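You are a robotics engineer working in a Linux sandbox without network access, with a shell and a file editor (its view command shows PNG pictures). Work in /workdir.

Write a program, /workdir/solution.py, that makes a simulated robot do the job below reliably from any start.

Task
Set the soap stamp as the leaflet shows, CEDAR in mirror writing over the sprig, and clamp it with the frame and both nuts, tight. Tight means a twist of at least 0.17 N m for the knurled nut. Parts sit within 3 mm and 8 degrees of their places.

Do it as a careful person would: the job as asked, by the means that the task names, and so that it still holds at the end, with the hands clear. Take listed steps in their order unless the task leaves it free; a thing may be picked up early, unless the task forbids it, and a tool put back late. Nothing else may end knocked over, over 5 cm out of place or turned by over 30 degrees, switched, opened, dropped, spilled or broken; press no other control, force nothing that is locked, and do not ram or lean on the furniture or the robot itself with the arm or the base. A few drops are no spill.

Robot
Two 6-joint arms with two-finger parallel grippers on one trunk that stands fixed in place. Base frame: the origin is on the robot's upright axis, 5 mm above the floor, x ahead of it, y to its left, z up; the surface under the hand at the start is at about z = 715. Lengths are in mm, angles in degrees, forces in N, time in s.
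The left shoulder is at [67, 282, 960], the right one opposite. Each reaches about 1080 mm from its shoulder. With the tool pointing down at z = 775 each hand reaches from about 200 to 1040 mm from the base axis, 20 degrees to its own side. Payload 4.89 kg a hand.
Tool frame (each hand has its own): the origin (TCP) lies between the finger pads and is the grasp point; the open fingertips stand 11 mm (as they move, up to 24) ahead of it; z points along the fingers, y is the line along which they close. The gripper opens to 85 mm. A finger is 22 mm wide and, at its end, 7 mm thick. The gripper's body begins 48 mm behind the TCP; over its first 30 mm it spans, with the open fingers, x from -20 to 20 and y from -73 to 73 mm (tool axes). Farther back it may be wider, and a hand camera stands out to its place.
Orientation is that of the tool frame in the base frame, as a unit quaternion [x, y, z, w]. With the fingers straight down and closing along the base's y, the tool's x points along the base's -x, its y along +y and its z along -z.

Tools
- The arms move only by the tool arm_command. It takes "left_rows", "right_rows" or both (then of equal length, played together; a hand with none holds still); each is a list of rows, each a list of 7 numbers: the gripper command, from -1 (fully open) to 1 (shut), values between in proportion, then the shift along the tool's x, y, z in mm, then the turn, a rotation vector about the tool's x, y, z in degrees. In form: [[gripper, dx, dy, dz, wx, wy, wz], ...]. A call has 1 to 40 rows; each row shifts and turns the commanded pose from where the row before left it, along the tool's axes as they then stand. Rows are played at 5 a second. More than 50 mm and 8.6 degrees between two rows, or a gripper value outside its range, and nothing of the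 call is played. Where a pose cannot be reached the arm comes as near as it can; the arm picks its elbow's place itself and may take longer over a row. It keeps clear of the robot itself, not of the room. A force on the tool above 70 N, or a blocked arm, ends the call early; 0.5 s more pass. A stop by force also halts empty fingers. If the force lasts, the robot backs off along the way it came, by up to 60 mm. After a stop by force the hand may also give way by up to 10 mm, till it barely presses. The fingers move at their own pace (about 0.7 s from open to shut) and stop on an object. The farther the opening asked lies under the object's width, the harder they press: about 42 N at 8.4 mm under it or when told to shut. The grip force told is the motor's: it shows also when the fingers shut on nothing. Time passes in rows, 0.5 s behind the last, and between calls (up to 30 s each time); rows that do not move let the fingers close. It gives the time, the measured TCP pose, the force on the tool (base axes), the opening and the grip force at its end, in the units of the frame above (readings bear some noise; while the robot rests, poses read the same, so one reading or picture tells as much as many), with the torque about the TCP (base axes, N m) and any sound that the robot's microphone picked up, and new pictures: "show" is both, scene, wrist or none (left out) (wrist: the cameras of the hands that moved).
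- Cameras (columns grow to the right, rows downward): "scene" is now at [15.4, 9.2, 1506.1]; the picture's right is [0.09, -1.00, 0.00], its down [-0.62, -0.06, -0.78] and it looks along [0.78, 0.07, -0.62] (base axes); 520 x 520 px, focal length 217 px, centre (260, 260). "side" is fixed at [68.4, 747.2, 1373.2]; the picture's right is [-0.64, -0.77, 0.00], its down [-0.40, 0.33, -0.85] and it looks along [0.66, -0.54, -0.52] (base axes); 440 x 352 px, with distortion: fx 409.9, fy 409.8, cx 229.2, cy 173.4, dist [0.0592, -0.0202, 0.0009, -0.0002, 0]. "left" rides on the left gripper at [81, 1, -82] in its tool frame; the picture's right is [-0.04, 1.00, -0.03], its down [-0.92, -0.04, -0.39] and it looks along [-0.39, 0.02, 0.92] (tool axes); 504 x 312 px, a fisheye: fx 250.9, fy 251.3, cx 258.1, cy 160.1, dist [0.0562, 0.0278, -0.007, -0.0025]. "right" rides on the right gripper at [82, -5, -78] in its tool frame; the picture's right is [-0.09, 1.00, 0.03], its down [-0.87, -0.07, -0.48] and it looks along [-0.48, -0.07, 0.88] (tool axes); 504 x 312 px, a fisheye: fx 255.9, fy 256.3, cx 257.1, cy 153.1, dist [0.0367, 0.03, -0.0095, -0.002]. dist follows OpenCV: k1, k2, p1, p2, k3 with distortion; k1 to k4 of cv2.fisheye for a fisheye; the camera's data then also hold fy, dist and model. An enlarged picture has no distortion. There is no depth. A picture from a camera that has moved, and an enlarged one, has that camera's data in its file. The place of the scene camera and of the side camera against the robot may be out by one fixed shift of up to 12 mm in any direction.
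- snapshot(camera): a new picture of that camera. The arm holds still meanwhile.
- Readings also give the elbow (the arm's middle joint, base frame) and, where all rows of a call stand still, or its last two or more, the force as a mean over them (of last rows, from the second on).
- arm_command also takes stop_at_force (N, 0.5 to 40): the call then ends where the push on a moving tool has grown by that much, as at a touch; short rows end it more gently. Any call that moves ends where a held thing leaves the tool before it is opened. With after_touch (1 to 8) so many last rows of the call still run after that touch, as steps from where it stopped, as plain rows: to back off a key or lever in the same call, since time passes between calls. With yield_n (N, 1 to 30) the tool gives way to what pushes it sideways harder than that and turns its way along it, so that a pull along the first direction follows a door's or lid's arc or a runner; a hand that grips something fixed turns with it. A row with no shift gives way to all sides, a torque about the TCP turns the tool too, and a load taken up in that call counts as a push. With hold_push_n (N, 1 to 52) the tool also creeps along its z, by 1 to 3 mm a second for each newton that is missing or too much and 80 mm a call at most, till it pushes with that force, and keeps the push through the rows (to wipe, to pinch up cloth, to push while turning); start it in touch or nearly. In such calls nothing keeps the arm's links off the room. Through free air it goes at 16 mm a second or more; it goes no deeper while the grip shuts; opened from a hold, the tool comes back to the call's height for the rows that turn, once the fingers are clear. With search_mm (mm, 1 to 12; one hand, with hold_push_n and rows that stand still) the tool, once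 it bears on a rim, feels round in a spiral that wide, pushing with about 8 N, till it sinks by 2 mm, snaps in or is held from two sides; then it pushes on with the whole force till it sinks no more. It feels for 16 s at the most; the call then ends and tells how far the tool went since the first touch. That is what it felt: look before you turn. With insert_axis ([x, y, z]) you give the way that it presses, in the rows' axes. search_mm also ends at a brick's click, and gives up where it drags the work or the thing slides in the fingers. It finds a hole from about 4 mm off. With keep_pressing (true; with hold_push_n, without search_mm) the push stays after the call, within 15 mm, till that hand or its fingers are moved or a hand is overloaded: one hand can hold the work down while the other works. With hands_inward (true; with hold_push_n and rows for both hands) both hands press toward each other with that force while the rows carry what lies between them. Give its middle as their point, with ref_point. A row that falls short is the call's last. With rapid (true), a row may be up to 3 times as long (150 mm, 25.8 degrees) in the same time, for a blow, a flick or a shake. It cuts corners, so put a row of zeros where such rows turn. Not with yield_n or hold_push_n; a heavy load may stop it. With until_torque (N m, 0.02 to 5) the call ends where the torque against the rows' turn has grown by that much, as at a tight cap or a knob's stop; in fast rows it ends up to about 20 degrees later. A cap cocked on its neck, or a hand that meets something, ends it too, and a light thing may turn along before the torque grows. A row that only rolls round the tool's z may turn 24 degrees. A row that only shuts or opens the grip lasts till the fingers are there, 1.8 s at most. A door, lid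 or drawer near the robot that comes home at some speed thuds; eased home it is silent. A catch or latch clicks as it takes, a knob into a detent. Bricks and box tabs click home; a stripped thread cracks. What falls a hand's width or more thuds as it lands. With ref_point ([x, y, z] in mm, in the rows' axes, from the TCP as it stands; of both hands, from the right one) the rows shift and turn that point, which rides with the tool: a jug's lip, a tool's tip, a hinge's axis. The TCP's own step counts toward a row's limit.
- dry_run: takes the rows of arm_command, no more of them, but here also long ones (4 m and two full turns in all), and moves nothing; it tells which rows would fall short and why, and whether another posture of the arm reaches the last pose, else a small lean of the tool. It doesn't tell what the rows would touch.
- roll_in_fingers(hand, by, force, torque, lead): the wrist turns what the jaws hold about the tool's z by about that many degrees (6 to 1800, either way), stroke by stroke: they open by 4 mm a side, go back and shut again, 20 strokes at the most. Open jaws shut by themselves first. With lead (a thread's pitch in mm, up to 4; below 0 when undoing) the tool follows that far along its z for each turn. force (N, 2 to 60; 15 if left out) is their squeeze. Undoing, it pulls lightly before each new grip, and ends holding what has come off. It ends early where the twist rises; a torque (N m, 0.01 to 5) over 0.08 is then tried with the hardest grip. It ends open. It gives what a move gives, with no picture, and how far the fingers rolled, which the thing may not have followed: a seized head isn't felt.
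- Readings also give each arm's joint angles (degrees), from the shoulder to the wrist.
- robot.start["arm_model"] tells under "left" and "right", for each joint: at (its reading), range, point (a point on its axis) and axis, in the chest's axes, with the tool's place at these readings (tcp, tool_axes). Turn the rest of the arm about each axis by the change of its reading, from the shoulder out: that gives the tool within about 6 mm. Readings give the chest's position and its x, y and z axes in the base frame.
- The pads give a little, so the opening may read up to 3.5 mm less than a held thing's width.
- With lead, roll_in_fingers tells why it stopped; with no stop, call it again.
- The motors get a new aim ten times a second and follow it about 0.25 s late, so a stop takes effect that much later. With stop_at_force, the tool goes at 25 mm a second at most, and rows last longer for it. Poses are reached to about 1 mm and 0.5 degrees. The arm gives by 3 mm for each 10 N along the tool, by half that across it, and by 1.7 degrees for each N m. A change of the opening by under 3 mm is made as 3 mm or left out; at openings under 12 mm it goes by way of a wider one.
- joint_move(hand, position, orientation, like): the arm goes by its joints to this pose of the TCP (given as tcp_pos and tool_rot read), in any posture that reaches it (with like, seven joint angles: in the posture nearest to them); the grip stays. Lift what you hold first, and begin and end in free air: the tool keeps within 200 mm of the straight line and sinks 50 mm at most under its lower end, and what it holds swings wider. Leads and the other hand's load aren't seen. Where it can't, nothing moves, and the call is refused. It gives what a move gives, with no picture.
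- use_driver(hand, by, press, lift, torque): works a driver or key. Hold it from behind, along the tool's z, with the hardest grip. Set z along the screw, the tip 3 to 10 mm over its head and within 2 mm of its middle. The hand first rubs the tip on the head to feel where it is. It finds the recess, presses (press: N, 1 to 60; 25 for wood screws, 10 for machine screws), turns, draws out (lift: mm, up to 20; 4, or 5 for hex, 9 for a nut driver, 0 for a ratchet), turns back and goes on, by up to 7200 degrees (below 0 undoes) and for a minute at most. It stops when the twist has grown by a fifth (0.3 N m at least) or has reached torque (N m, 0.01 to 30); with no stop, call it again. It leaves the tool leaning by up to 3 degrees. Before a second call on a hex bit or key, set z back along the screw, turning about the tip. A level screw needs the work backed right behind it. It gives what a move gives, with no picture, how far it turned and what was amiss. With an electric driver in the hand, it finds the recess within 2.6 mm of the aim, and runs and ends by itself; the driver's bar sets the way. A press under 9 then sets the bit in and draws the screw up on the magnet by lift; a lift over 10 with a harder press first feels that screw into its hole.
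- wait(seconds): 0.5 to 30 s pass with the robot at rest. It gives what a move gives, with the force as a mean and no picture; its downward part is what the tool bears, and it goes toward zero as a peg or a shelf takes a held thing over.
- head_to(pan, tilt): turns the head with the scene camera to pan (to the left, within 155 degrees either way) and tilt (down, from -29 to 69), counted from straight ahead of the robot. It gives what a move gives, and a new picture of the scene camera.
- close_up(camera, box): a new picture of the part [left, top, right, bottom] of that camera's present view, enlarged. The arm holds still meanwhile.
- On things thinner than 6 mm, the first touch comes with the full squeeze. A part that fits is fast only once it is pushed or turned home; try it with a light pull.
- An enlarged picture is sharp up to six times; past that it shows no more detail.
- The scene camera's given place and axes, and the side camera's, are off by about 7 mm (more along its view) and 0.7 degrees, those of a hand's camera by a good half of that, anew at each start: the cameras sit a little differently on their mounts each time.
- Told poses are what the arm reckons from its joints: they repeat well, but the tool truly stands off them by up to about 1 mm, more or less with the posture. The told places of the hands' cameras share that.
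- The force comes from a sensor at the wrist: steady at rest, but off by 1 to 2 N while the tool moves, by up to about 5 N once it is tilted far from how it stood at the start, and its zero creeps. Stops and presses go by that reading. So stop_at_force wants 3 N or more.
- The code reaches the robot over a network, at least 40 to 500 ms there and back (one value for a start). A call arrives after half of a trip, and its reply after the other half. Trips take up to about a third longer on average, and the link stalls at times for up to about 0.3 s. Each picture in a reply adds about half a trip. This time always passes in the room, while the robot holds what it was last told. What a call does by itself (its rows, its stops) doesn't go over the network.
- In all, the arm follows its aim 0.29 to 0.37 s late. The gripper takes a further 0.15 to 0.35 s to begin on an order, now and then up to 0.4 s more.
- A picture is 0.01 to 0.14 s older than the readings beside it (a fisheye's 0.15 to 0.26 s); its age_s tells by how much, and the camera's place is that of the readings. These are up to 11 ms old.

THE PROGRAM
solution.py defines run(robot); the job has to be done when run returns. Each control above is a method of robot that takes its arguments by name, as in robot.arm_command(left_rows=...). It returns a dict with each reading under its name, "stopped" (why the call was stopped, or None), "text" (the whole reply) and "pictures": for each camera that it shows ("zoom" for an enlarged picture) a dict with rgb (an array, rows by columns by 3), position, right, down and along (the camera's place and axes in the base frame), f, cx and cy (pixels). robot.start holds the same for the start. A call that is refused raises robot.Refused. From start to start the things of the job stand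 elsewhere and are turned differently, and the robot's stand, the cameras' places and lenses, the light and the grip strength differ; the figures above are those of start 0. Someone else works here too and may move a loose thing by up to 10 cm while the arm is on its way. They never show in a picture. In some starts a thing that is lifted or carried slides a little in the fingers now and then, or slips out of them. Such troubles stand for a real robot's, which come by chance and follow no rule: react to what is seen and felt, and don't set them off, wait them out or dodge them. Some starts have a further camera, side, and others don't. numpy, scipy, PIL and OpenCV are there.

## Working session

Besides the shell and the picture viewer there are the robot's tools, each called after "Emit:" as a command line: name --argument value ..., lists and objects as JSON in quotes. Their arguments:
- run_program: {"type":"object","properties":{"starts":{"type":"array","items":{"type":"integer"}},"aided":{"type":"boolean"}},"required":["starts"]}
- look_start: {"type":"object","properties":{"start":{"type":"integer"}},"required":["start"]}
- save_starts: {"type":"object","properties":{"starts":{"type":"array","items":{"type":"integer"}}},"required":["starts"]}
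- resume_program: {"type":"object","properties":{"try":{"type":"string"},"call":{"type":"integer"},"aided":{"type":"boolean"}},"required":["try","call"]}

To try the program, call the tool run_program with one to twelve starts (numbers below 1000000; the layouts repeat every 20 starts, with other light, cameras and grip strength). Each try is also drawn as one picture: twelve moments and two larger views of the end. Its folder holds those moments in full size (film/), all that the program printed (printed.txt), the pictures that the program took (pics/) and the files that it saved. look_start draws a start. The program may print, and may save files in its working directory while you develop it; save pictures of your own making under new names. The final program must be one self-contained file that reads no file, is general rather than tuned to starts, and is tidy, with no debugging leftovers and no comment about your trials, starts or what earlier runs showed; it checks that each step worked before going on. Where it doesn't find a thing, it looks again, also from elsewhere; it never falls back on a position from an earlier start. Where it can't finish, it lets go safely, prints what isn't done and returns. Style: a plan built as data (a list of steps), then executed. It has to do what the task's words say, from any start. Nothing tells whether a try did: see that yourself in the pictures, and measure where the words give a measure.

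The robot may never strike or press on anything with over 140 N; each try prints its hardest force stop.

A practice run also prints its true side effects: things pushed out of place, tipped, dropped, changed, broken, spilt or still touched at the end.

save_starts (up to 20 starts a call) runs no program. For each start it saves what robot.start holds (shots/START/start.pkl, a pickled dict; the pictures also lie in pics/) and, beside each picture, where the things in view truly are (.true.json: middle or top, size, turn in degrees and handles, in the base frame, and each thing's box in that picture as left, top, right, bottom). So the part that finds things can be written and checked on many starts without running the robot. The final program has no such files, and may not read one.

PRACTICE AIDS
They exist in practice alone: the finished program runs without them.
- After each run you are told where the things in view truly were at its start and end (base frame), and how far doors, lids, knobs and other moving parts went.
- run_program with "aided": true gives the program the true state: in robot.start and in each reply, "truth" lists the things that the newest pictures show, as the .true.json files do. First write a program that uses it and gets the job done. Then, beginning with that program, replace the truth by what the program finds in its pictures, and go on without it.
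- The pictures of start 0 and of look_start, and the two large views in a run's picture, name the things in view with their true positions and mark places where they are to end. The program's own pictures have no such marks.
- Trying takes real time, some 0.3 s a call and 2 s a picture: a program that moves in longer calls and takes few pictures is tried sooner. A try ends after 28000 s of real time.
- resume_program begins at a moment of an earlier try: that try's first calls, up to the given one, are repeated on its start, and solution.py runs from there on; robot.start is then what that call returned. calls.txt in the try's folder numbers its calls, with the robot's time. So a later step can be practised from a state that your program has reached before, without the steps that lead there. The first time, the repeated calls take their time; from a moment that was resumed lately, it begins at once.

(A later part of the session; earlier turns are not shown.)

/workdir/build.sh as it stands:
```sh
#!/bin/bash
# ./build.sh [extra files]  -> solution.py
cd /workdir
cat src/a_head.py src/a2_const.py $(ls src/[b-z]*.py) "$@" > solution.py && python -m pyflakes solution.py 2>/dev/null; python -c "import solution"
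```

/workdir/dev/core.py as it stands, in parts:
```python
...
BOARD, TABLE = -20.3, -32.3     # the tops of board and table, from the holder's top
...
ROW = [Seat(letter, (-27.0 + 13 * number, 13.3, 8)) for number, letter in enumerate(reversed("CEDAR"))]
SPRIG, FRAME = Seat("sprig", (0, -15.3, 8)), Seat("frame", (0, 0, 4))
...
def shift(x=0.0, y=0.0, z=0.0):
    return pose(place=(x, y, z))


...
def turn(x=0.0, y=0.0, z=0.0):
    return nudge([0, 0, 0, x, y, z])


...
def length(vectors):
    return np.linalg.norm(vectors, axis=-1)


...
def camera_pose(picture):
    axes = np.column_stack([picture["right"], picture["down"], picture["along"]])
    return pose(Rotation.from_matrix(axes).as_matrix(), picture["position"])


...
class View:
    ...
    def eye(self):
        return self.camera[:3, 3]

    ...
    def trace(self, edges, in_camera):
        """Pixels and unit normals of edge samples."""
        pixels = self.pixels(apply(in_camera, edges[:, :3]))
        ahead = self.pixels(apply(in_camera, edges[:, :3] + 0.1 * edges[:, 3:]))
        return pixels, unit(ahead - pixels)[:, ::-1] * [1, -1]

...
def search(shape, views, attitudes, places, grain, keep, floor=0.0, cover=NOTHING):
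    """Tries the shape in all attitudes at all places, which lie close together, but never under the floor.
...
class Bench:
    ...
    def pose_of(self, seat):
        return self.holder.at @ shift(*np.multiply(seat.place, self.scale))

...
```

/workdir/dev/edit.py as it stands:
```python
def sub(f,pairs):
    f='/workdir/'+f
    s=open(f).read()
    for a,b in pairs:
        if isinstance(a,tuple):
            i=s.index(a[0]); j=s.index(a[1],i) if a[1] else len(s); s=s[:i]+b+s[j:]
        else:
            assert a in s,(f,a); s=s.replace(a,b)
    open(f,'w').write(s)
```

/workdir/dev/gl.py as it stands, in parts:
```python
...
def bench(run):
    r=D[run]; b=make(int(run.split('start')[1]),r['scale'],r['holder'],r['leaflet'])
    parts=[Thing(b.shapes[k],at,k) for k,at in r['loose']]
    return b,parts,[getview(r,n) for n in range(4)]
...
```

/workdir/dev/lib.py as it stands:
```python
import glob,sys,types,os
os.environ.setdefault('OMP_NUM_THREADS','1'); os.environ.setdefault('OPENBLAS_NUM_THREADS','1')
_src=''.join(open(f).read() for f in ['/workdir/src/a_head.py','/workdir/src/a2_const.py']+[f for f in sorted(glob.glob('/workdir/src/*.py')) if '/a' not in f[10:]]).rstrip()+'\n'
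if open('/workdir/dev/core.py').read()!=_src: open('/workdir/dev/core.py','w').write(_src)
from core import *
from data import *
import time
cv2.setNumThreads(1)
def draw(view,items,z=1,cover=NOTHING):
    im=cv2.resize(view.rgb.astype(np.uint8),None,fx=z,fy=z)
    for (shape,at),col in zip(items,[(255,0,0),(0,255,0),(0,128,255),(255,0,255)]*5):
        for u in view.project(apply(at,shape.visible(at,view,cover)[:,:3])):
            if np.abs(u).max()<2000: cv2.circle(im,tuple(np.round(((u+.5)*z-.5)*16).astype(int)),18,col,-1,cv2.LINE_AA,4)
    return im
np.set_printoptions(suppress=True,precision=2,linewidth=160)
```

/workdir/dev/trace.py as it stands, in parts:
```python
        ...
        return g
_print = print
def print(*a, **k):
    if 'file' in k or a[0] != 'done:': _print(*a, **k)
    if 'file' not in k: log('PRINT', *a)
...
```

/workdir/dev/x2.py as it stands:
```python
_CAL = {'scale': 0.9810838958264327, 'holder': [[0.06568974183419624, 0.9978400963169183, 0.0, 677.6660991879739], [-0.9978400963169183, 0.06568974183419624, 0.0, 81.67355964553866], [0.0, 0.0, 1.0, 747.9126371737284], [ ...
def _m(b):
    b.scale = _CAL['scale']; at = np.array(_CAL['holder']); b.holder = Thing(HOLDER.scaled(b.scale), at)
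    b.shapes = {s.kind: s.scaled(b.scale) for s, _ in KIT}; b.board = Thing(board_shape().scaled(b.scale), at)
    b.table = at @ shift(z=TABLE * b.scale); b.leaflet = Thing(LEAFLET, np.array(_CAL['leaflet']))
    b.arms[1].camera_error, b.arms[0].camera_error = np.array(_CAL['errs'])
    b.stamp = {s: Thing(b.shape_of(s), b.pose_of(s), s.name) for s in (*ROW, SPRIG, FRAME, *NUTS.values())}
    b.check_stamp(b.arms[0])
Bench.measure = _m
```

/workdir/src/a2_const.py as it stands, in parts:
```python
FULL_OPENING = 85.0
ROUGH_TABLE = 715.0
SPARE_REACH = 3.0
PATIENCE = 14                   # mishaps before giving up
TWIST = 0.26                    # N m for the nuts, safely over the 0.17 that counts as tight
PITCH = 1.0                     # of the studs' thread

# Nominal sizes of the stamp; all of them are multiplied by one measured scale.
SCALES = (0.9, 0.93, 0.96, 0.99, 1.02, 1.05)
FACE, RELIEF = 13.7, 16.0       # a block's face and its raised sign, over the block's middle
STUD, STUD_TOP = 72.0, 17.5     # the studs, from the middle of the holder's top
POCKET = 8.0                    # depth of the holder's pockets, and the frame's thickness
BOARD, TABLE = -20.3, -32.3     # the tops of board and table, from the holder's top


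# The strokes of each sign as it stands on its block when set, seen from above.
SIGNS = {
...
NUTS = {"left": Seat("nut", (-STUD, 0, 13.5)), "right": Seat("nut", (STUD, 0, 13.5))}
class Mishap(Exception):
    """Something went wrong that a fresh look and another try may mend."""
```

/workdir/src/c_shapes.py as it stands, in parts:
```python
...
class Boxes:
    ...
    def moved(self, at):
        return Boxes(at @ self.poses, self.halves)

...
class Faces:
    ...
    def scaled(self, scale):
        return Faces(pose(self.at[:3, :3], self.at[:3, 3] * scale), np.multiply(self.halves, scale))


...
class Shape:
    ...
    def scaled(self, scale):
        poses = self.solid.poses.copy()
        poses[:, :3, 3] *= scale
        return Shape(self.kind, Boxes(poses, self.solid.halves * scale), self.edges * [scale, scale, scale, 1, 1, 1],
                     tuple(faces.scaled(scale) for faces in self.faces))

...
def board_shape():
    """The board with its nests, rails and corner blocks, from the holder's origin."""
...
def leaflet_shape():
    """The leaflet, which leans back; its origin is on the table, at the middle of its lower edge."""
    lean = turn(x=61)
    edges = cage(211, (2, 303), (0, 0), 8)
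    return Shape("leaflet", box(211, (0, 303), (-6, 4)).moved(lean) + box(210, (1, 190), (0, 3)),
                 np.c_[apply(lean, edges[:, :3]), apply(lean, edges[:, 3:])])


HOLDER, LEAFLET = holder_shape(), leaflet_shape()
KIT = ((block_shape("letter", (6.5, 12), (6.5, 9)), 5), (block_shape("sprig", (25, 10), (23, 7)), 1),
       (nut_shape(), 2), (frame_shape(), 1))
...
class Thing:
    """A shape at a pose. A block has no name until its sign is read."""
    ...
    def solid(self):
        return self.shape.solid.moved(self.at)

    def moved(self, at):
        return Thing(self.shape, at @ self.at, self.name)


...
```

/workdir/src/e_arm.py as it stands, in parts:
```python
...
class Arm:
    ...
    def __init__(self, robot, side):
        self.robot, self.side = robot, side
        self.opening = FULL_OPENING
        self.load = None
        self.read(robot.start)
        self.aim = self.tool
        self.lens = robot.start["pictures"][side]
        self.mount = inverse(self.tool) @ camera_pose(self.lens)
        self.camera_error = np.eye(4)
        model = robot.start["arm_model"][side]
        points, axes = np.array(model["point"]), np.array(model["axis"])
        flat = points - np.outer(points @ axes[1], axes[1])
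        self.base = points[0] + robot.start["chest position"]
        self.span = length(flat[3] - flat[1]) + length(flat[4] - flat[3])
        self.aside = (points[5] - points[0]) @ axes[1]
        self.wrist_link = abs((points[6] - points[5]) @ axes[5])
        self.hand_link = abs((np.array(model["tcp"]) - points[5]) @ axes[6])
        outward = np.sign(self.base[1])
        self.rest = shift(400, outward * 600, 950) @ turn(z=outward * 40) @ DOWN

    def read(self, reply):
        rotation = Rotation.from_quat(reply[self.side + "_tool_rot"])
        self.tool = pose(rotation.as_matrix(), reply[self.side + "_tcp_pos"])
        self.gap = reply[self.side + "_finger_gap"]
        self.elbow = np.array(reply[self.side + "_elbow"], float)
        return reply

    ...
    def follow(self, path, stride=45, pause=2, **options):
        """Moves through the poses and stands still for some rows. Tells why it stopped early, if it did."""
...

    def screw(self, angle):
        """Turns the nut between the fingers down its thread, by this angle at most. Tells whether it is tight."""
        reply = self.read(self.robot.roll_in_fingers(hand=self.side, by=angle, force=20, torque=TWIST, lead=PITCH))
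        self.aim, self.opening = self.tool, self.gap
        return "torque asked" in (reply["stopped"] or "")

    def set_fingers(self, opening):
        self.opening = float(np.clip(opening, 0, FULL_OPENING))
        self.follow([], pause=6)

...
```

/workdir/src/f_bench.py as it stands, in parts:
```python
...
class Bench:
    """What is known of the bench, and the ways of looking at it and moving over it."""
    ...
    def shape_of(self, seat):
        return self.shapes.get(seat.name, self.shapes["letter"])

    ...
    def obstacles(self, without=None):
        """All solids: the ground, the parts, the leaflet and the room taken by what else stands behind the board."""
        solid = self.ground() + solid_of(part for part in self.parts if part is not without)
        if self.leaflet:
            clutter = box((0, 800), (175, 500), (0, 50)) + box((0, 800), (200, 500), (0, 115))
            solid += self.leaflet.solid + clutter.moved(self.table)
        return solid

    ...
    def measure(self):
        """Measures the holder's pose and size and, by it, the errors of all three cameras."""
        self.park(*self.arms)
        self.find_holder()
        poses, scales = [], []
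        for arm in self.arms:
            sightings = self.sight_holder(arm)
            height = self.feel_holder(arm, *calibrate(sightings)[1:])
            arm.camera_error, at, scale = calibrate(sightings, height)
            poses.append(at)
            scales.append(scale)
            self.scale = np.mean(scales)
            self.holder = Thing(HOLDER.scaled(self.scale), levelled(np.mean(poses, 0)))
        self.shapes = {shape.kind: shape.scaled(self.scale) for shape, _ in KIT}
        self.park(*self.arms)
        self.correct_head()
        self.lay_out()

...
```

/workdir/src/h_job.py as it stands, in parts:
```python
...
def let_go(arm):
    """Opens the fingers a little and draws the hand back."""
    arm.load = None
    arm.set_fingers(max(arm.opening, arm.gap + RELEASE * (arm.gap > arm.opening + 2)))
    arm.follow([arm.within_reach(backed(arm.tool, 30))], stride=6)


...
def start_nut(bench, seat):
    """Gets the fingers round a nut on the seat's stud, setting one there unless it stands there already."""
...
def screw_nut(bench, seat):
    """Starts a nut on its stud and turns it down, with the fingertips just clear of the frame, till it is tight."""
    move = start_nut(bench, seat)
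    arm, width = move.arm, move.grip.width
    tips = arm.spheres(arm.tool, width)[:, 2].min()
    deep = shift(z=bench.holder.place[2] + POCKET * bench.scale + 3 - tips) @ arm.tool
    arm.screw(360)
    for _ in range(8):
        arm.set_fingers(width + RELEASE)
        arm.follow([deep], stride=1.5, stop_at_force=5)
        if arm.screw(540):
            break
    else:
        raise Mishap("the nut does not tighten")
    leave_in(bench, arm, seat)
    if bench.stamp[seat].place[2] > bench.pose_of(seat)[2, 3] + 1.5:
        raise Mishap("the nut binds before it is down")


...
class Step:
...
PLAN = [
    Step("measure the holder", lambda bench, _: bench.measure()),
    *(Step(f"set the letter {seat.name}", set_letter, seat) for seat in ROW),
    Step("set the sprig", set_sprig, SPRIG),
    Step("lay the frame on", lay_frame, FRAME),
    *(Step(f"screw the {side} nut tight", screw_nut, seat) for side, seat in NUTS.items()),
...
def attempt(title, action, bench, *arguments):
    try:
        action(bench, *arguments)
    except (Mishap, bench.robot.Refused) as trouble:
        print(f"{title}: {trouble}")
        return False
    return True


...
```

Emit:
resume_program --try "014_start100" --call 350 --aided true

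```text
start 100: the program ran to its end; ended at 2228 s after 187 calls; force stops 0; side effects: none; picture: runs/021_start100/film.png
truly, at the start (base frame, mm): letter block middle [739.0, 313.0, 743.0], turned -144.0 degrees; letter block middle [631.0, 196.0, 743.0], turned -161.0 degrees; letter block middle [734.0, 469.0, 743.0], turned -46.0 degrees; letter block middle [623.0, 418.0, 743.0], turned 136.0 degrees; letter block middle [779.0, 285.0, 743.0], turned -27.0 degrees; sprig block middle [596.0, -144.0, 743.0], turned -85.0 degrees; clamp frame middle [753.0, -158.0, 743.0], turned 85.0 degrees; knurled nut middle [678.0, -178.0, 732.0], turned 179.0 degrees; knurled nut middle [662.0, -370.0, 721.0], turned 157.0 degrees; type holder middle [678.0, 82.0, 746.0], turned -86.0 degrees; stamp leaflet middle [894.0, 454.0, 848.0], turned -86.0 degrees; type board middle [678.0, 82.0, 727.0], turned -86.0 degrees
truly, at the end (base frame, mm): letter block middle [692.0, 58.0, 755.0], turned -86.0 degrees; letter block middle [692.0, 71.0, 755.0], turned -87.0 degrees; letter block middle [690.0, 84.0, 755.0], turned -87.0 degrees; letter block middle [690.0, 97.0, 755.0], turned -87.0 degrees; letter block middle [689.0, 110.0, 755.0], turned -87.0 degrees; sprig block middle [662.0, 82.0, 755.0], turned -86.0 degrees; clamp frame middle [677.0, 83.0, 752.0], turned -87.0 degrees; knurled nut middle [674.0, 153.0, 761.0], turned -128.0 degrees; knurled nut middle [682.0, 12.0, 761.0], turned -124.0 degrees
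nut -84.0 True -118.0 (-27) | 0.0 True -126.0 (-18) | 0.0 True -128.0 (-13)
nut -85.0 True -120.0 (-25) | 0.0 True -127.0 (-18) | 50.0 False -128.0 (35)
nut -85.0 True -124.0 (-22) | 1.0 True -127.0 (-15) | 50.0 False -128.0 (35)
nut -85.0 True -122.0 (-23) | 0.0 True -127.0 (-17) | 0.0 True -128.0 (-13)
nut -85.0 True -117.0 (18) | 0.0 True -127.0 (27) | 50.0 False -129.0 (81)
nut -86.0 True -117.0 (18) | 0.0 True -126.0 (27) | 0.0 True -128.0 (35)
nut -85.0 True -115.0 (-30) | 0.0 True -122.0 (-23) | 0.0 True -123.0 (-16)
nut -86.0 True -117.0 (17) | 0.0 True -123.0 (25) | 0.0 True -123.0 (28)
nut -86.0 True -123.0 (27) | 0.0 True -123.0 (26) | 50.0 False -124.0 (77)
nut -86.0 True -117.0 (31) | 50.0 False -123.0 (61) | 8.0 True -123.0 (73)
nut -86.0 True -114.0 (14) | 0.0 True -122.0 (22) | 0.0 True -123.0 (27)
nut -86.0 True -114.0 (14) | 0.0 True -123.0 (23) | 50.0 False -124.0 (76)
calls 183 pictures 4 cpu 9
```

```bash
cd /workdir && grep -n -B8 "slipped out" runs/014_start118/trace.txt runs/014_start101/trace.txt | grep -v "straddle l\|straddle r\|--" | cut -d/ -f3- | cut -c11-215 | sed 's/array//g; s/  */ /g'; grep "choose_move -> ('C'\|choose_move -> (None" runs/014_start118/trace.txt | cut -c1-140| sed 's/array//g; s/  */ /g'; grep -h NOTE runs/01[4-9]_*/trace.txt runs/02*/trace.txt | cut -c15- | sort | uniq -c
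```

```text
366- 395 1694 take 
368- 398 1707 move set_fingers l at [-315.19 81. 56.02] err [0. 0. 0.] F [1. 0.5 0.6] gap 30.9 
371- 401 1718 move set_fingers l at [-314.89 81.08 16.32] err [0. 0. 0.] F [1.9 1.6 0.6] gap 17.3 
372- 402 1723 move take l at [-319.36 74.83 21.57] err [0.04 0.07 0.2 ] F [ 1.8 0.5 -0.2] gap 17.3 
373- 402 1723 lower_in 
374: 403 1727 PRINT set the letter C: the letter slipped out of the fingers
411- 448 1879 choose_move -> None (1s)
412- 448 1880 choose_move -> (None, 'left', 'grip', ([ -0. , 20.73, 1.7 , 78.03, 78.03, -63.18]), 'merit 1.20 open +14', 'pick', ([ -4., -1., 2., -122.]), 116, 'put', ([-28., 
413- 448 1880 take 
415- 452 1895 move set_fingers l at [-278.79 88.83 51.92] err [0. 0. 0.] F [1.9 0.3 0.8] gap 26.9 
418- 455 1906 move set_fingers l at [-277.57 89.27 12.12] err [0. 0. 0.] F [1.8 0.7 2.4] gap 12.2 
419: 456 1910 PRINT set the letter C: the letter slipped out of the fingers
457- 501 2060 choose_move -> (None, 'left', 'grip', ([ -0. , 20.73, 1.7 , 78.03, 78.03, -63.18]), 'merit 1.20 open +14', 'pick', ([ -4., -1., 2., -121.]), 114, 'put', ([-28., 
458- 501 2060 take 
460- 505 2073 move set_fingers l at [-278.39 88.91 51.62] err [0. 0. 0.] F [2.4 0.6 1.4] gap 26.9 
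463- 508 2081 move set_fingers l at [-277.37 89.36 12.52] err [0. 0. 0.] F [ 2.9 -0.1 1.2] gap 12.2 
464- 509 2086 move take l at [-275.88 87.59 17.21] err [-0.19 -0.48 0.6 ] F [ 1.5 0.9 -0.3] gap 12.2 
465: 510 2089 PRINT set the letter C: the letter slipped out of the fingers
383- 353 1572 take 
384- 356 1588 fit straddle nut 0.92 moved [ 0.66 0.13 -0. -0. -0. 0. ] at [ 20.41 -220.96 -26.16] ev95
385- 357 1590 move set_fingers l at [ 20.38 -220.71 35.67] err [0. 0. 0.] F [-0.4 0.6 -1.1] gap 38.9 
388- 360 1600 move set_fingers l at [ 20.49 -220.63 -4.53] err [0. 0. 0.] F [-0.2 -0.2 -0.1] gap 22.9 
389- 361 1603 move take l at [ 20.43 -220.92 -1.26] err [ 0.1 -0.01 -0.1 ] F [ 0.1 0.1 -1.5] gap 22.9 
390- 361 1603 lower_in 
391: 362 1608 PRINT screw the left nut tight: the nut slipped out of the fingers
459- 419 2041 take 
460- 422 2051 fit straddle nut 0.90 moved [-0.29 0.13 -0. -0. -0. 0. ] at [359.35 -54.55 -14.25] ev112
461- 423 2052 move set_fingers r at [359.68 -55.58 47.97] err [0. 0. 0.] F [-0.3 0. 0.1] gap 38.9 
464- 426 2059 move set_fingers r at [359.61 -55.37 7.97] err [0. 0. 0.] F [-0.2 0.1 1.1] gap 22.9 
465- 427 2062 move take r at [359.68 -55.05 11.25] err [-0.09 -0.39 0.5 ] F [ 0.1 0.1 -0.8] gap 22.9 
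466- 427 2062 lower_in 
467: 428 2066 PRINT screw the right nut tight: the nut slipped out of the fingers
 102 441 choose_move -> (None, 'left', 'grip', ([ 22.91, 0. , -1.92, -0. , -102. , -0. ]), 'merit 0.82 open +8', 'pick
 177 728 choose_move -> (None, 'left', 'grip', ([ 24.03, 0. , -6.7 , -0. , -90. , -0. ]), 'merit 0.64 open +4', 'pick', arr
 252 1013 choose_move -> (None, 'left', 'grip', ([ 24. , 0. , 1.42, -0. , -114. , -0. ]), 'merit 0.52 open +8', 'pick
 271 1101 choose_move -> (None, 'right', 'grip', ([ 22.68, 0. , -14.51, 87.27, 0. , -157.43]), 'merit 0.58 open +14', 'pi
 395 1694 choose_move -> ('C', 'left', 'grip', ([ -7.41, 0. , -19.85, 0. , -2. , 0. ]), 'merit 0.93 open +14', 'pick', arr
 448 1880 choose_move -> (None, 'left', 'grip', ([ -0. , 20.73, 1.7 , 78.03, 78.03, -63.18]), 'merit 1.20 open +14', 'pick', ar
 501 2060 choose_move -> (None, 'left', 'grip', ([ -0. , 20.73, 1.7 , 78.03, 78.03, -63.18]), 'merit 1.20 open +14', 'pick', ar
 555 2250 choose_move -> (None, 'left', 'grip', ([ 0. , -22.08, -12.53, -51.3 , 51.3 , 79. ]), 'merit 1.19 open +14', 'pick', ar
 574 2327 choose_move -> ('C', 'right', 'grip', ([ -8. , -0. , -19.48, -0. , -0. , -180. ]), 'merit 0.90 open +14', 'pic
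```

```bash
cd /workdir && cat > /tmp/e.py <<'E'
import sys; sys.path.insert(0,'/workdir/dev')
from edit import sub
sub('src/a2_const.py',[(('FULL_OPENING','# Nominal sizes'),'''
FULL_OPENING = 85.0
ROUGH_TABLE = 715.0             # where the search for the holder begins
SPARE_REACH = 3.0               # by which an arm stays short of its full stretch
PATIENCE = 14                   # mishaps before giving up
PITCH = 1.0                     # of the studs' thread
# N m at the wrist. The reading jitters and peaks well over the twist that a nut keeps, so a nut is pulled up
# in stages until it is safely over the 0.17 that counts as tight. The fingers may slip in the later ones.
TWISTS = (0.26, 0.36, 0.5)

'''),('''from the holder's top


# The strokes''','''from the holder's top

# The strokes'''),('''another try may mend."""
''','''another try may mend."""

''')])
sub('src/e_arm.py',[(('    def screw(','        self.aim, self.opening = self.tool'),'''    def screw(self, angle, twist):
        """Turns the nut between the fingers by this angle at most. Tells whether it met this twist."""
        reply = self.read(self.robot.roll_in_fingers(hand=self.side, by=angle, force=20, torque=twist, lead=PITCH))
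''')])
sub('src/h_job.py',[('arm.screw(360)','arm.screw(360, TWISTS[0])'),('arm.screw(540)','arm.screw(540, TWISTS[0])'),
('''        raise Mishap("the nut does not tighten")
''','''        raise Mishap("the nut does not tighten")
    for twist in TWISTS[1:]:
        arm.screw(50, twist)
'''),
('''    try:
        action(bench, *arguments)
    except (Mishap, bench.robot.Refused) as trouble:''','''    """Does an action and tells whether it worked. No trouble of any kind may leave the hands in the work."""
    try:
        action(bench, *arguments)
    except Exception as trouble:''')])
sub('dev/trace.py',[('_print = print','''_attempt = attempt
def attempt(title, action, b, *a):
    def act(*a):
        try: action(*a)
        except Mishap: raise
        except Exception: print(traceback.format_exc()[-900:]); raise
    return _attempt(title, act, b, *a)
_print = print''')])
E
python /tmp/e.py; cat > dev/probe.py <<'E'

def _probe(b, _):
    for seat in NUTS.values():
        def yaw(r): return min((t for t in r['truth'] if 'nut' in t['name']), key=lambda t: length(np.array(t['centre']) - b.pose_of(seat)[:3, 3]))['yaw']
        move = start_nut(b, seat); arm = move.arm; a0 = arm.tool
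        y0 = yaw(b.robot.snapshot(camera=arm.side))
        def mean():
            r = b.robot.wait(seconds=5); return (y0 - yaw(r) + 180) % 360 - 180, r[arm.side + '_moment'][2], r[arm.side + '_finger_force']
        arm.set_fingers(0); arm.follow([a0 @ turn(z=-a) for a in range(4, 77, 4)])
        arm.follow([a0 @ turn(z=-72)]); y, zero, f = mean(); out = ['F%.0f z%.2f@%d' % (f, zero, y)]; a = -72
        for i in range(14):
            a += max(5, -y - 32); arm.follow([a0 @ turn(z=a)]); last = y; y, m, f = mean(); out.append('%d:%.2f' % (y, m - zero))
            if y >= 0 or y == last: break
        print(*out)
        let_go(arm)
PLAN.append(Step('probe', _probe))
E
./build.sh dev/trace.py dev/probe.py; awk 'length>120' src/*.py
```

```text
(no output)
```

Emit:
run_program --starts '[119,118,133,121,124,125,126,128]' --aided true

```text
start 119: the program ran to its end; ended at 1783 s after 487 calls; force stops 0; side effects: none; picture: runs/022_start119/film.png
truly, at the start (base frame, mm): letter block middle [781.0, 188.0, 744.0], turned -4.0 degrees; letter block middle [861.0, 90.0, 728.0], turned 99.0 degrees; letter block middle [802.0, 124.0, 744.0], turned -79.0 degrees; letter block middle [548.0, 203.0, 724.0], turned -141.0 degrees; letter block middle [728.0, 329.0, 744.0], turned 89.0 degrees; sprig block middle [604.0, -365.0, 733.0], turned 152.0 degrees; clamp frame middle [785.0, -282.0, 744.0], turned -85.0 degrees; knurled nut middle [648.0, -257.0, 734.0], turned -110.0 degrees; knurled nut middle [700.0, -335.0, 734.0], turned -118.0 degrees; type holder middle [718.0, -50.0, 747.0], turned -85.0 degrees; type board middle [718.0, -50.0, 729.0], turned -85.0 degrees; stamp leaflet middle [928.0, 334.0, 850.0], turned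 -85.0 degrees
truly, at the end (base frame, mm): letter block middle [732.0, -74.0, 756.0], turned -85.0 degrees; letter block middle [731.0, -62.0, 756.0], turned -86.0 degrees; letter block middle [730.0, -49.0, 756.0], turned -86.0 degrees; letter block middle [729.0, -37.0, 756.0], turned -86.0 degrees; letter block middle [728.0, -25.0, 756.0], turned -86.0 degrees; sprig block middle [703.0, -52.0, 756.0], turned -86.0 degrees; clamp frame middle [718.0, -51.0, 753.0], turned -86.0 degrees; knurled nut middle [713.0, 17.0, 762.0], turned -171.0 degrees; knurled nut middle [723.0, -119.0, 762.0], turned -173.0 degrees
solution.py:510: RuntimeWarning: Mean of empty slice.
  total = total + votes.mean(0).ravel()[spots] / len(views)
  ret = um.true_divide(
F44 z-0.07@-53 -32:-0.01 -28:-0.02 -23:0.02 -18:0.06 -14:0.12 -9:0.19 -5:0.18 -1:0.32 1:0.25
F44 z-0.06@-56 -32:0.02 -27:0.03 -23:0.05 -18:0.06 -14:0.13 -9:0.21 -5:0.20 -1:0.19 0:0.21
calls 487 pictures 118 cpu 124

start 118: the program ran to its end; ended at 2380 s after 665 calls; force stops 0; side effects: none; picture: runs/022_start118/film.png
truly, at the start (base frame, mm): letter block middle [839.0, 280.0, 737.0], turned -33.0 degrees; letter block middle [900.0, 53.0, 726.0], turned 154.0 degrees; letter block middle [788.0, 104.0, 737.0], turned -113.0 degrees; letter block middle [768.0, 239.0, 737.0], turned 140.0 degrees; letter block middle [907.0, 203.0, 717.0], turned -165.0 degrees; sprig block middle [662.0, -335.0, 733.0], turned -8.0 degrees; clamp frame middle [847.0, -277.0, 737.0], turned 97.0 degrees; knurled nut middle [695.0, -453.0, 716.0], turned 57.0 degrees; knurled nut middle [782.0, -293.0, 727.0], turned 26.0 degrees; type holder middle [779.0, -42.0, 740.0], turned -87.0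 degrees; type board middle [779.0, -42.0, 722.0], turned -87.0 degrees
truly, at the end (base frame, mm): letter block middle [793.0, -65.0, 749.0], turned -87.0 degrees; letter block middle [793.0, -52.0, 749.0], turned -87.0 degrees; letter block middle [792.0, -40.0, 749.0], turned -87.0 degrees; letter block middle [791.0, -28.0, 749.0], turned -87.0 degrees; letter block middle [790.0, -15.0, 749.0], turned -87.0 degrees; sprig block middle [764.0, -42.0, 749.0], turned -87.0 degrees; clamp frame middle [780.0, -41.0, 746.0], turned 93.0 degrees; knurled nut middle [782.0, -110.0, 755.0], turned -101.0 degrees; knurled nut middle [776.0, 27.0, 755.0], turned 164.0 degrees
truly, parts that move: brown carton back bottom flap turns from 90 (shut) to 0 (open) degrees: 0 at the start, 0 to 0 on the way, 0 at the end
solution.py:510: RuntimeWarning: Mean of empty slice.
  total = total + votes.mean(0).ravel()[spots] / len(views)
  ret = um.true_divide(
set the letter R: the fingers did not get round the letter
set the letter C: the letter slipped out of the fingers
lay the frame on: the frame slipped out of the fingers
screw the left nut tight: the fingers did not shut squarely on the nut
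screw the right nut tight: the nut slipped out of the fingers
F26 z0.00@-32 -27:0.03 -22:0.02 -18:0.02 -13:0.08 -9:0.08 -5:0.10 -1:0.17 0:0.25
F27 z-0.12@-1 -1:0.21
calls 665 pictures 200 cpu 169

start 133: the program ran to its end; ended at 1927 s after 563 calls; force stops 0; side effects: none; picture: runs/022_start133/film.png
truly, at the start (base frame, mm): letter block middle [958.0, 450.0, 739.0], turned -64.0 degrees; letter block middle [875.0, 204.0, 739.0], turned 101.0 degrees; letter block middle [959.0, 390.0, 739.0], turned 3.0 degrees; letter block middle [790.0, 426.0, 739.0], turned -176.0 degrees; letter block middle [964.0, 305.0, 739.0], turned 114.0 degrees; sprig block middle [863.0, -99.0, 739.0], turned 93.0 degrees; clamp frame middle [979.0, -118.0, 739.0], turned 50.0 degrees; knurled nut middle [910.0, -320.0, 718.0], turned 92.0 degrees; knurled nut middle [823.0, -140.0, 729.0], turned 103.0 degrees
truly, at the end (base frame, mm): letter block middle [916.0, 76.0, 750.0], turned -87.0 degrees; letter block middle [915.0, 89.0, 750.0], turned -87.0 degrees; letter block middle [914.0, 101.0, 750.0], turned -87.0 degrees; letter block middle [914.0, 114.0, 750.0], turned -87.0 degrees; letter block middle [913.0, 126.0, 750.0], turned -87.0 degrees; sprig block middle [888.0, 99.0, 750.0], turned -87.0 degrees; clamp frame middle [902.0, 100.0, 747.0], turned -87.0 degrees; knurled nut middle [906.0, 33.0, 756.0], turned 59.0 degrees; knurled nut middle [899.0, 167.0, 756.0], turned 58.0 degrees
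truly, parts that move: brown carton left wall turns from 90 (shut) to 0 (open) degrees: 2 at the start, 2 to 2 on the way, 2 at the end; brown carton back bottom flap turns from 90 (shut) to 0 (open) degrees: 0 at the start, 0 to 0 on the way, 0 at the end; brown carton back wall turns from 90 (shut) to 0 (open) degrees: 178 at the start, 178 to 178 on the way, 178 at the end; brown carton front bottom flap turns from 90 (shut) to 0 (open) degrees: 0 at the start, 0 to 0 on the way, 0 at the end; brown carton left bottom flap turns from 90 (shut) to 0 (open) degrees: 0 at the start, 0 to 0 on the way, 0 at the end
solution.py:510: RuntimeWarning: Mean of empty slice.
  total = total + votes.mean(0).ravel()[spots] / len(views)
  ret = um.true_divide(
set the letter C: the letter slipped out of the fingers
lay the frame on: the frame slipped out of the fingers
F37 z-0.15@-2 -2:0.20
F36 z-0.07@-1 -2:0.00 -1:0.21 0:0.22
calls 563 pictures 151 cpu 144

start 121: the program ran to its end; ended at 1866 s after 522 calls; force stops 0; side effects: none; picture: runs/022_start121/film.png
truly, at the start (base frame, mm): letter block middle [966.0, 279.0, 749.0], turned 153.0 degrees; letter block middle [858.0, 407.0, 749.0], turned -36.0 degrees; letter block middle [923.0, 392.0, 749.0], turned -71.0 degrees; letter block middle [776.0, 285.0, 749.0], turned -104.0 degrees; letter block middle [946.0, 326.0, 740.0], turned 22.0 degrees; sprig block middle [776.0, -231.0, 744.0], turned -34.0 degrees; clamp frame middle [936.0, -197.0, 749.0], turned -44.0 degrees; knurled nut middle [869.0, -318.0, 739.0], turned 64.0 degrees; knurled nut middle [813.0, -270.0, 739.0], turned 168.0 degrees
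truly, at the end (base frame, mm): letter block middle [896.0, 21.0, 761.0], turned -83.0 degrees; letter block middle [895.0, 35.0, 761.0], turned -83.0 degrees; letter block middle [893.0, 48.0, 761.0], turned -83.0 degrees; letter block middle [892.0, 60.0, 761.0], turned -83.0 degrees; letter block middle [890.0, 73.0, 761.0], turned -83.0 degrees; sprig block middle [865.0, 44.0, 761.0], turned -83.0 degrees; clamp frame middle [880.0, 45.0, 758.0], turned 97.0 degrees; knurled nut middle [889.0, -25.0, 768.0], turned 0.0 degrees; knurled nut middle [872.0, 116.0, 768.0], turned 125.0 degrees
truly, parts that move: brown carton left wall turns from 90 (shut) to 0 (open) degrees: 2 at the start, 2 to 2 on the way, 2 at the end; brown carton left bottom flap turns from 90 (shut) to 0 (open) degrees: 0 at the start, 0 to 0 on the way, 0 at the end; brown carton front bottom flap turns from 90 (shut) to 0 (open) degrees: 0 at the start, 0 to 0 on the way, 0 at the end; brown carton back bottom flap turns from 90 (shut) to 0 (open) degrees: 0 at the start, 0 to 0 on the way, 0 at the end
solution.py:510: RuntimeWarning: Mean of empty slice.
  total = total + votes.mean(0).ravel()[spots] / len(views)
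  ret = um.true_divide(
screw the left nut tight: the fingers did not shut squarely on the nut
F37 z-0.05@-75 -32:-0.01 -28:0.02 -22:-0.04 -18:-0.04 -14:0.09 -10:0.14 -5:0.10 -1:0.28 0:0.25
F37 z-0.01@-39 -33:0.00 -28:0.03 -23:0.01 -19:0.07 -14:0.12 -10:0.16 -5:0.11 -1:0.23 1:0.28
calls 522 pictures 126 cpu 128

start 124: the program ran to its end; ended at 1904 s after 497 calls; force stops 0; side effects: none; picture: runs/022_start124/film.png
truly, at the start (base frame, mm): letter block middle [805.0, 185.0, 742.0], turned -54.0 degrees; letter block middle [726.0, 162.0, 742.0], turned 147.0 degrees; letter block middle [761.0, 335.0, 742.0], turned -44.0 degrees; letter block middle [626.0, 382.0, 742.0], turned 37.0 degrees; letter block middle [786.0, 245.0, 742.0], turned -18.0 degrees; sprig block middle [602.0, -241.0, 731.0], turned -17.0 degrees; clamp frame middle [776.0, -192.0, 742.0], turned 113.0 degrees; knurled nut middle [739.0, -387.0, 721.0], turned 99.0 degrees; knurled nut middle [658.0, -324.0, 732.0], turned -176.0 degrees; type holder middle [714.0, 30.0, 744.0], turned -83.0 degrees; type board middle [714.0, 30.0, 727.0], turned -83.0 degrees; teal t-shirt middle [976.0, -34.0, 748.0], its own corners (two of the hem, then the upper outer ends) [[1052.0, -15.0, 717.0], [994.0, -39.0, 717.0], [942.0, 54.0, 717.0], [1048.0, -95.0, 717.0]], the middle of its top edge [893.0, -7.0, 722.0], 20% lying open; stamp leaflet middle [919.0, 421.0, 848.0], turned -83.0 degrees; folded yellow t-shirt middle [1034.0, -287.0, 751.0]; folded red t-shirt middle [1027.0, -283.0, 731.0]
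truly, at the end (base frame, mm): letter block middle [727.0, 9.0, 753.0], turned -84.0 degrees; letter block middle [726.0, 22.0, 753.0], turned -83.0 degrees; letter block middle [723.0, 34.0, 753.0], turned -83.0 degrees; letter block middle [722.0, 46.0, 753.0], turned -83.0 degrees; letter block middle [721.0, 58.0, 753.0], turned -83.0 degrees; sprig block middle [697.0, 31.0, 753.0], turned -83.0 degrees; clamp frame middle [712.0, 33.0, 750.0], turned -83.0 degrees; knurled nut middle [720.0, -34.0, 759.0], turned 34.0 degrees; knurled nut middle [704.0, 98.0, 759.0], turned 106.0 degrees
truly, parts that move: brown carton back bottom flap turns from 90 (shut) to 0 (open) degrees: 0 at the start, 0 to 0 on the way, 0 at the end
solution.py:510: RuntimeWarning: Mean of empty slice.
  total = total + votes.mean(0).ravel()[spots] / len(views)
  ret = um.true_divide(
set the letter C: the letter slipped out of the fingers
F42 z-0.05@-48 -32:0.01 -27:0.04 -23:0.05 -18:0.08 -14:0.15 -10:0.15 -5:0.15 -1:0.24 1:0.24
F43 z-0.01@-51 -32:0.00 -27:-0.01 -23:0.03 -18:0.05 -14:0.05 -10:0.19 -6:0.19 -2:0.18 0:0.20
calls 497 pictures 123 cpu 138

start 125: the program ran to its end; ended at 1821 s after 536 calls; force stops 0; side effects: none; picture: runs/022_start125/film.png
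truly, at the start (base frame, mm): letter block middle [860.0, 296.0, 740.0], turned 119.0 degrees; letter block middle [689.0, 88.0, 740.0], turned -75.0 degrees; letter block middle [866.0, 241.0, 740.0], turned 165.0 degrees; letter block middle [766.0, 321.0, 740.0], turned -92.0 degrees; letter block middle [870.0, 131.0, 740.0], turned -63.0 degrees; sprig block middle [638.0, -351.0, 740.0], turned -129.0 degrees; clamp frame middle [775.0, -276.0, 740.0], turned -96.0 degrees; knurled nut middle [606.0, -395.0, 730.0], turned -41.0 degrees; knurled nut middle [592.0, -316.0, 719.0], turned 83.0 degrees; folded yellow t-shirt middle [990.0, -400.0, 748.0]; stamp leaflet middle [1030.0, 311.0, 846.0], turned -96.0 degrees; folded red t-shirt middle [984.0, -395.0, 729.0]; linen tray middle [984.0, -397.0, 720.0], turned 86.0 degrees; type holder middle [752.0, -35.0, 743.0], turned -96.0 degrees
truly, at the end (base frame, mm): letter block middle [762.0, -61.0, 752.0], turned -96.0 degrees; letter block middle [763.0, -48.0, 752.0], turned -96.0 degrees; letter block middle [764.0, -35.0, 752.0], turned -96.0 degrees; letter block middle [766.0, -23.0, 752.0], turned -96.0 degrees; letter block middle [767.0, -11.0, 752.0], turned -96.0 degrees; sprig block middle [737.0, -33.0, 752.0], turned -96.0 degrees; clamp frame middle [752.0, -34.0, 749.0], turned 84.0 degrees; knurled nut middle [745.0, -103.0, 758.0], turned -34.0 degrees; knurled nut middle [759.0, 33.0, 758.0], turned 73.0 degrees
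truly, parts that move: brown carton left bottom flap turns from 90 (shut) to 0 (open) degrees: 0 at the start, 0 to 0 on the way, 0 at the end; brown carton back wall turns from 90 (shut) to 0 (open) degrees: 178 at the start, 178 to 178 on the way, 178 at the end
solution.py:510: RuntimeWarning: Mean of empty slice.
  total = total + votes.mean(0).ravel()[spots] / len(views)
  ret = um.true_divide(
set the letter D: the letter slipped out of the fingers
set the letter C: the letter slipped out of the fingers
F44 z-0.04@-68 -32:0.02 -27:0.03 -22:0.00 -18:0.07 -14:0.08 -9:0.16 -5:0.25 -1:0.29 2:0.32
F45 z-0.05@-62 -32:0.02 -27:0.00 -23:0.06 -18:0.04 -14:0.12 -9:0.16 -5:0.24 -1:0.28 0:0.26
calls 536 pictures 147 cpu 142

start 126: the program ran to its end; ended at 1603 s after 434 calls; force stops 0; side effects: none; picture: runs/022_start126/film.png
truly, at the start (base frame, mm): letter block middle [931.0, 172.0, 745.0], turned 22.0 degrees; letter block middle [751.0, -96.0, 745.0], turned -53.0 degrees; letter block middle [939.0, 239.0, 745.0], turned -178.0 degrees; letter block middle [698.0, 236.0, 729.0], turned -87.0 degrees; letter block middle [951.0, 291.0, 745.0], turned -6.0 degrees; sprig block middle [817.0, -427.0, 740.0], turned 141.0 degrees; clamp frame middle [876.0, -263.0, 742.0], turned 157.0 degrees; knurled nut middle [889.0, -425.0, 724.0], turned -33.0 degrees; knurled nut middle [623.0, -251.0, 724.0], turned -155.0 degrees; type holder middle [849.0, -25.0, 748.0], turned -89.0 degrees; type board middle [849.0, -25.0, 730.0], turned -89.0 degrees
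truly, at the end (base frame, mm): letter block middle [863.0, -49.0, 756.0], turned -88.0 degrees; letter block middle [862.0, -37.0, 756.0], turned -88.0 degrees; letter block middle [862.0, -24.0, 756.0], turned -88.0 degrees; letter block middle [861.0, -12.0, 756.0], turned -88.0 degrees; letter block middle [861.0, 0.0, 756.0], turned -88.0 degrees; sprig block middle [834.0, -26.0, 756.0], turned -87.0 degrees; clamp frame middle [849.0, -25.0, 753.0], turned -88.0 degrees; knurled nut middle [851.0, -93.0, 762.0], turned 44.0 degrees; knurled nut middle [847.0, 42.0, 762.0], turned -150.0 degrees
truly, parts that move: brown carton left wall turns from 90 (shut) to 0 (open) degrees: 2 at the start, 2 to 2 on the way, 2 at the end; brown carton left bottom flap turns from 90 (shut) to 0 (open) degrees: 0 at the start, 0 to 0 on the way, 0 at the end
solution.py:510: RuntimeWarning: Mean of empty slice.
  total = total + votes.mean(0).ravel()[spots] / len(views)
  ret = um.true_divide(
F26 z-0.01@-72 -32:0.01 -27:0.01 -23:0.01 48:0.03
F27 z-0.02@-59 -32:-0.01 -27:-0.02 -22:-0.01 -17:-0.01 -13:-0.01 -8:0.04 -4:0.02 -1:0.08 2:0.14
calls 434 pictures 101 cpu 112

start 128: the program ran to its end; ended at 1418 s after 396 calls; force stops 0; side effects: none; picture: runs/022_start128/film.png
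truly, at the start (base frame, mm): letter block middle [789.0, 167.0, 745.0], turned 85.0 degrees; letter block middle [624.0, -97.0, 745.0], turned 90.0 degrees; letter block middle [835.0, 278.0, 745.0], turned 131.0 degrees; letter block middle [768.0, 387.0, 745.0], turned 32.0 degrees; letter block middle [794.0, 363.0, 745.0], turned -25.0 degrees; sprig block middle [573.0, -192.0, 739.0], turned 14.0 degrees; clamp frame middle [756.0, -255.0, 745.0], turned -142.0 degrees; knurled nut middle [548.0, -303.0, 724.0], turned 164.0 degrees; knurled nut middle [718.0, -414.0, 724.0], turned 124.0 degrees; type holder middle [730.0, -1.0, 748.0], turned -95.0 degrees; type board middle [730.0, -1.0, 730.0], turned -95.0 degrees
truly, at the end (base frame, mm): letter block middle [741.0, -26.0, 757.0], turned -95.0 degrees; letter block middle [742.0, -14.0, 757.0], turned -95.0 degrees; letter block middle [744.0, -1.0, 757.0], turned -95.0 degrees; letter block middle [744.0, 11.0, 757.0], turned -95.0 degrees; letter block middle [745.0, 23.0, 757.0], turned -95.0 degrees; sprig block middle [716.0, 1.0, 757.0], turned -95.0 degrees; clamp frame middle [731.0, -1.0, 754.0], turned -96.0 degrees; knurled nut middle [738.0, 68.0, 763.0], turned -83.0 degrees; knurled nut middle [725.0, -69.0, 763.0], turned -52.0 degrees
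solution.py:510: RuntimeWarning: Mean of empty slice.
  total = total + votes.mean(0).ravel()[spots] / len(views)
  ret = um.true_divide(
F21 z0.01@-1 0:0.14
F21 z0.13@0 0:-0.02
calls 396 pictures 100 cpu 99
```

```bash
cd /workdir && cat > /tmp/e.py <<'E'
import sys; sys.path.insert(0,'/workdir/dev')
from edit import sub
sub('src/c_shapes.py',[('(-6, 4))','(-10, 0))')])
sub('src/f_bench.py',[('solid += self.leaflet.solid + clutter','solid += LEAFLET.solid.moved(self.leaflet.at @ shift(y=-4.5)) + clutter')])
E
python /tmp/e.py; cd dev; cat > mkcal.py <<'E'
"""python mkcal.py RUN -> x2.py: harness that skips measuring"""
from ev import *
d=trace(sys.argv[1]); st=d['states'][-1]
errs=[]
for p in d['pics']:
    if p['position'][2]<1300 and not np.allclose(p['error'],np.eye(4)) and not any(np.allclose(p['error'],e) for e in errs): errs.append(p['error'])
first=[l for l in open('/workdir/runs/%s/trace.txt'%sys.argv[1]) if 'calibrate' in l][1]
v=np.array([float(x) for x in re.search(r'array\(\[(.*?)\]',first).group(1).split(',')])
errs.sort(key=lambda e:length(e[:3,3]-v[:3]))
open('x2.py','w').write('\n_CAL = '+repr(dict(scale=float(st['scale']),holder=st['holder'].tolist(),errs=[e.tolist() for e in errs]))+'''
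def _m(b):
    b.scale = _CAL['scale']; at = np.array(_CAL['holder']); b.holder = Thing(HOLDER.scaled(b.scale), at)
    b.shapes = {s.kind: s.scaled(b.scale) for s, _ in KIT}; b.board = Thing(board_shape().scaled(b.scale), at)
    b.table = at @ shift(z=TABLE * b.scale); b.leaflet = Thing(LEAFLET, b.table @ shift(-368, 156))
    b.arms[0].camera_error, b.arms[1].camera_error = np.array(_CAL['errs'])
    b.stamp = {s: Thing(b.shape_of(s), b.pose_of(s), s.name) for s in (*ROW, SPRIG, FRAME, *NUTS.values())}
Bench.measure = _m
''')
E
python mkcal.py 022_start128; grep "done: screw\| roll " ../runs/022_start12[68]/trace.txt | cut -c9-120; sed -n '358,366p' ../runs/022_start128/calls.txt
```

```text
022_start126/trace.txt: 317 1002     roll 360 None 360.0 [847.5, 41.9, 789.2] [-0.08, -0.06, 0.02]
022_start126/trace.txt: 320 1066     roll 540 None 540.0 [847.2, 42.0, 788.2] [0.05, -0.01, 0.0]
022_start126/trace.txt: 323 1123     roll 540 None 540.0 [847.0, 41.9, 783.1] [0.03, -0.05, 0.02]
022_start126/trace.txt: 326 1197     roll 540 None 540.0 [847.4, 41.7, 782.4] [0.02, -0.06, 0.03]
022_start126/trace.txt: 329 1237     roll 540 the twist at the wrist rose to the torque asked for 144.0 [846.8, 
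022_start126/trace.txt: 330 1273     roll 50 None 50.0 [846.4, 41.9, 783.9] [0.04, 0.02, 0.01]
022_start126/trace.txt: 331 1285     roll 50 None 50.0 [846.7, 42.4, 783.8] [0.07, -0.04, 0.02]
022_start126/trace.txt: 339 1302 PRINT done: screw the left nut tight
022_start126/trace.txt: 355 1415     roll 360 None 360.0 [850.6, -92.6, 789.6] [-0.1, 0.06, -0.04]
022_start126/trace.txt: 358 1504     roll 540 None 540.0 [851.0, -92.6, 783.1] [-0.19, 0.0, -0.03]
022_start126/trace.txt: 361 1592     roll 540 None 540.0 [850.5, -92.6, 782.4] [-0.08, 0.04, -0.03]
022_start126/trace.txt: 364 1682     roll 540 None 540.0 [850.5, -92.8, 783.5] [-0.16, 0.13, -0.04]
022_start126/trace.txt: 367 1740     roll 540 the twist at the wrist rose to the torque asked for 193.0 [850.9, 
022_start126/trace.txt: 368 1780     roll 50 None 50.0 [851.0, -93.0, 784.1] [-0.18, -0.06, -0.01]
022_start126/trace.txt: 369 1797     roll 50 None 50.0 [850.7, -92.9, 784.0] [-0.13, 0.03, -0.02]
022_start126/trace.txt: 377 1821 PRINT done: screw the right nut tight
022_start128/trace.txt: 302  905     roll 360 None 360.0 [736.5, 67.7, 791.7] [-0.13, -0.06, 0.0]
022_start128/trace.txt: 305  981     roll 540 None 540.0 [737.3, 68.3, 782.5] [-0.07, -0.05, 0.02]
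022_start128/trace.txt: 308 1046     roll 540 None 540.0 [736.5, 68.0, 784.0] [-0.11, -0.04, -0.01]
022_start128/trace.txt: 311 1113     roll 540 None 540.0 [736.4, 67.9, 783.4] [0.0, -0.02, 0.0]
022_start128/trace.txt: 314 1142     roll 540 the twist at the wrist rose to the torque asked for 79.0 [737.0, 6
022_start128/trace.txt: 315 1154     roll 50 None 50.0 [736.9, 67.6, 784.3] [0.01, -0.11, 0.01]
022_start128/trace.txt: 316 1175     roll 50 None 50.0 [737.0, 67.9, 784.2] [-0.07, -0.12, 0.01]
022_start128/trace.txt: 324 1194 PRINT done: screw the left nut tight
022_start128/trace.txt: 339 1285     roll 360 None 360.0 [724.3, -68.9, 792.8] [-0.05, -0.13, 0.03]
022_start128/trace.txt: 342 1355     roll 540 None 540.0 [724.1, -68.8, 783.6] [-0.03, -0.16, 0.01]
022_start128/trace.txt: 345 1443     roll 540 None 540.0 [724.1, -69.2, 783.2] [-0.07, -0.13, 0.02]
022_start128/trace.txt: 348 1540     roll 540 None 540.0 [724.2, -69.2, 783.9] [-0.04, -0.13, 0.02]
022_start128/trace.txt: 351 1605     roll 540 the twist at the wrist rose to the torque asked for 81.0 [724.6, -
022_start128/trace.txt: 352 1655     roll 50 None 49.0 [724.6, -68.9, 784.6] [-0.14, -0.1, 0.03]
022_start128/trace.txt: 353 1672     roll 50 None 50.0 [724.7, -69.0, 784.6] [-0.03, -0.09, 0.0]
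022_start128/trace.txt: 361 1698 PRINT done: screw the right nut tight
358 1304.3 s arm_command
359 1304.4 s close_up
360 1308.8 s arm_command
361 1308.8 s close_up
362 1318.0 s arm_command
363 1322.9 s arm_command
364 1323.0 s close_up
365 1325.8 s arm_command
366 1327.9 s arm_command
```

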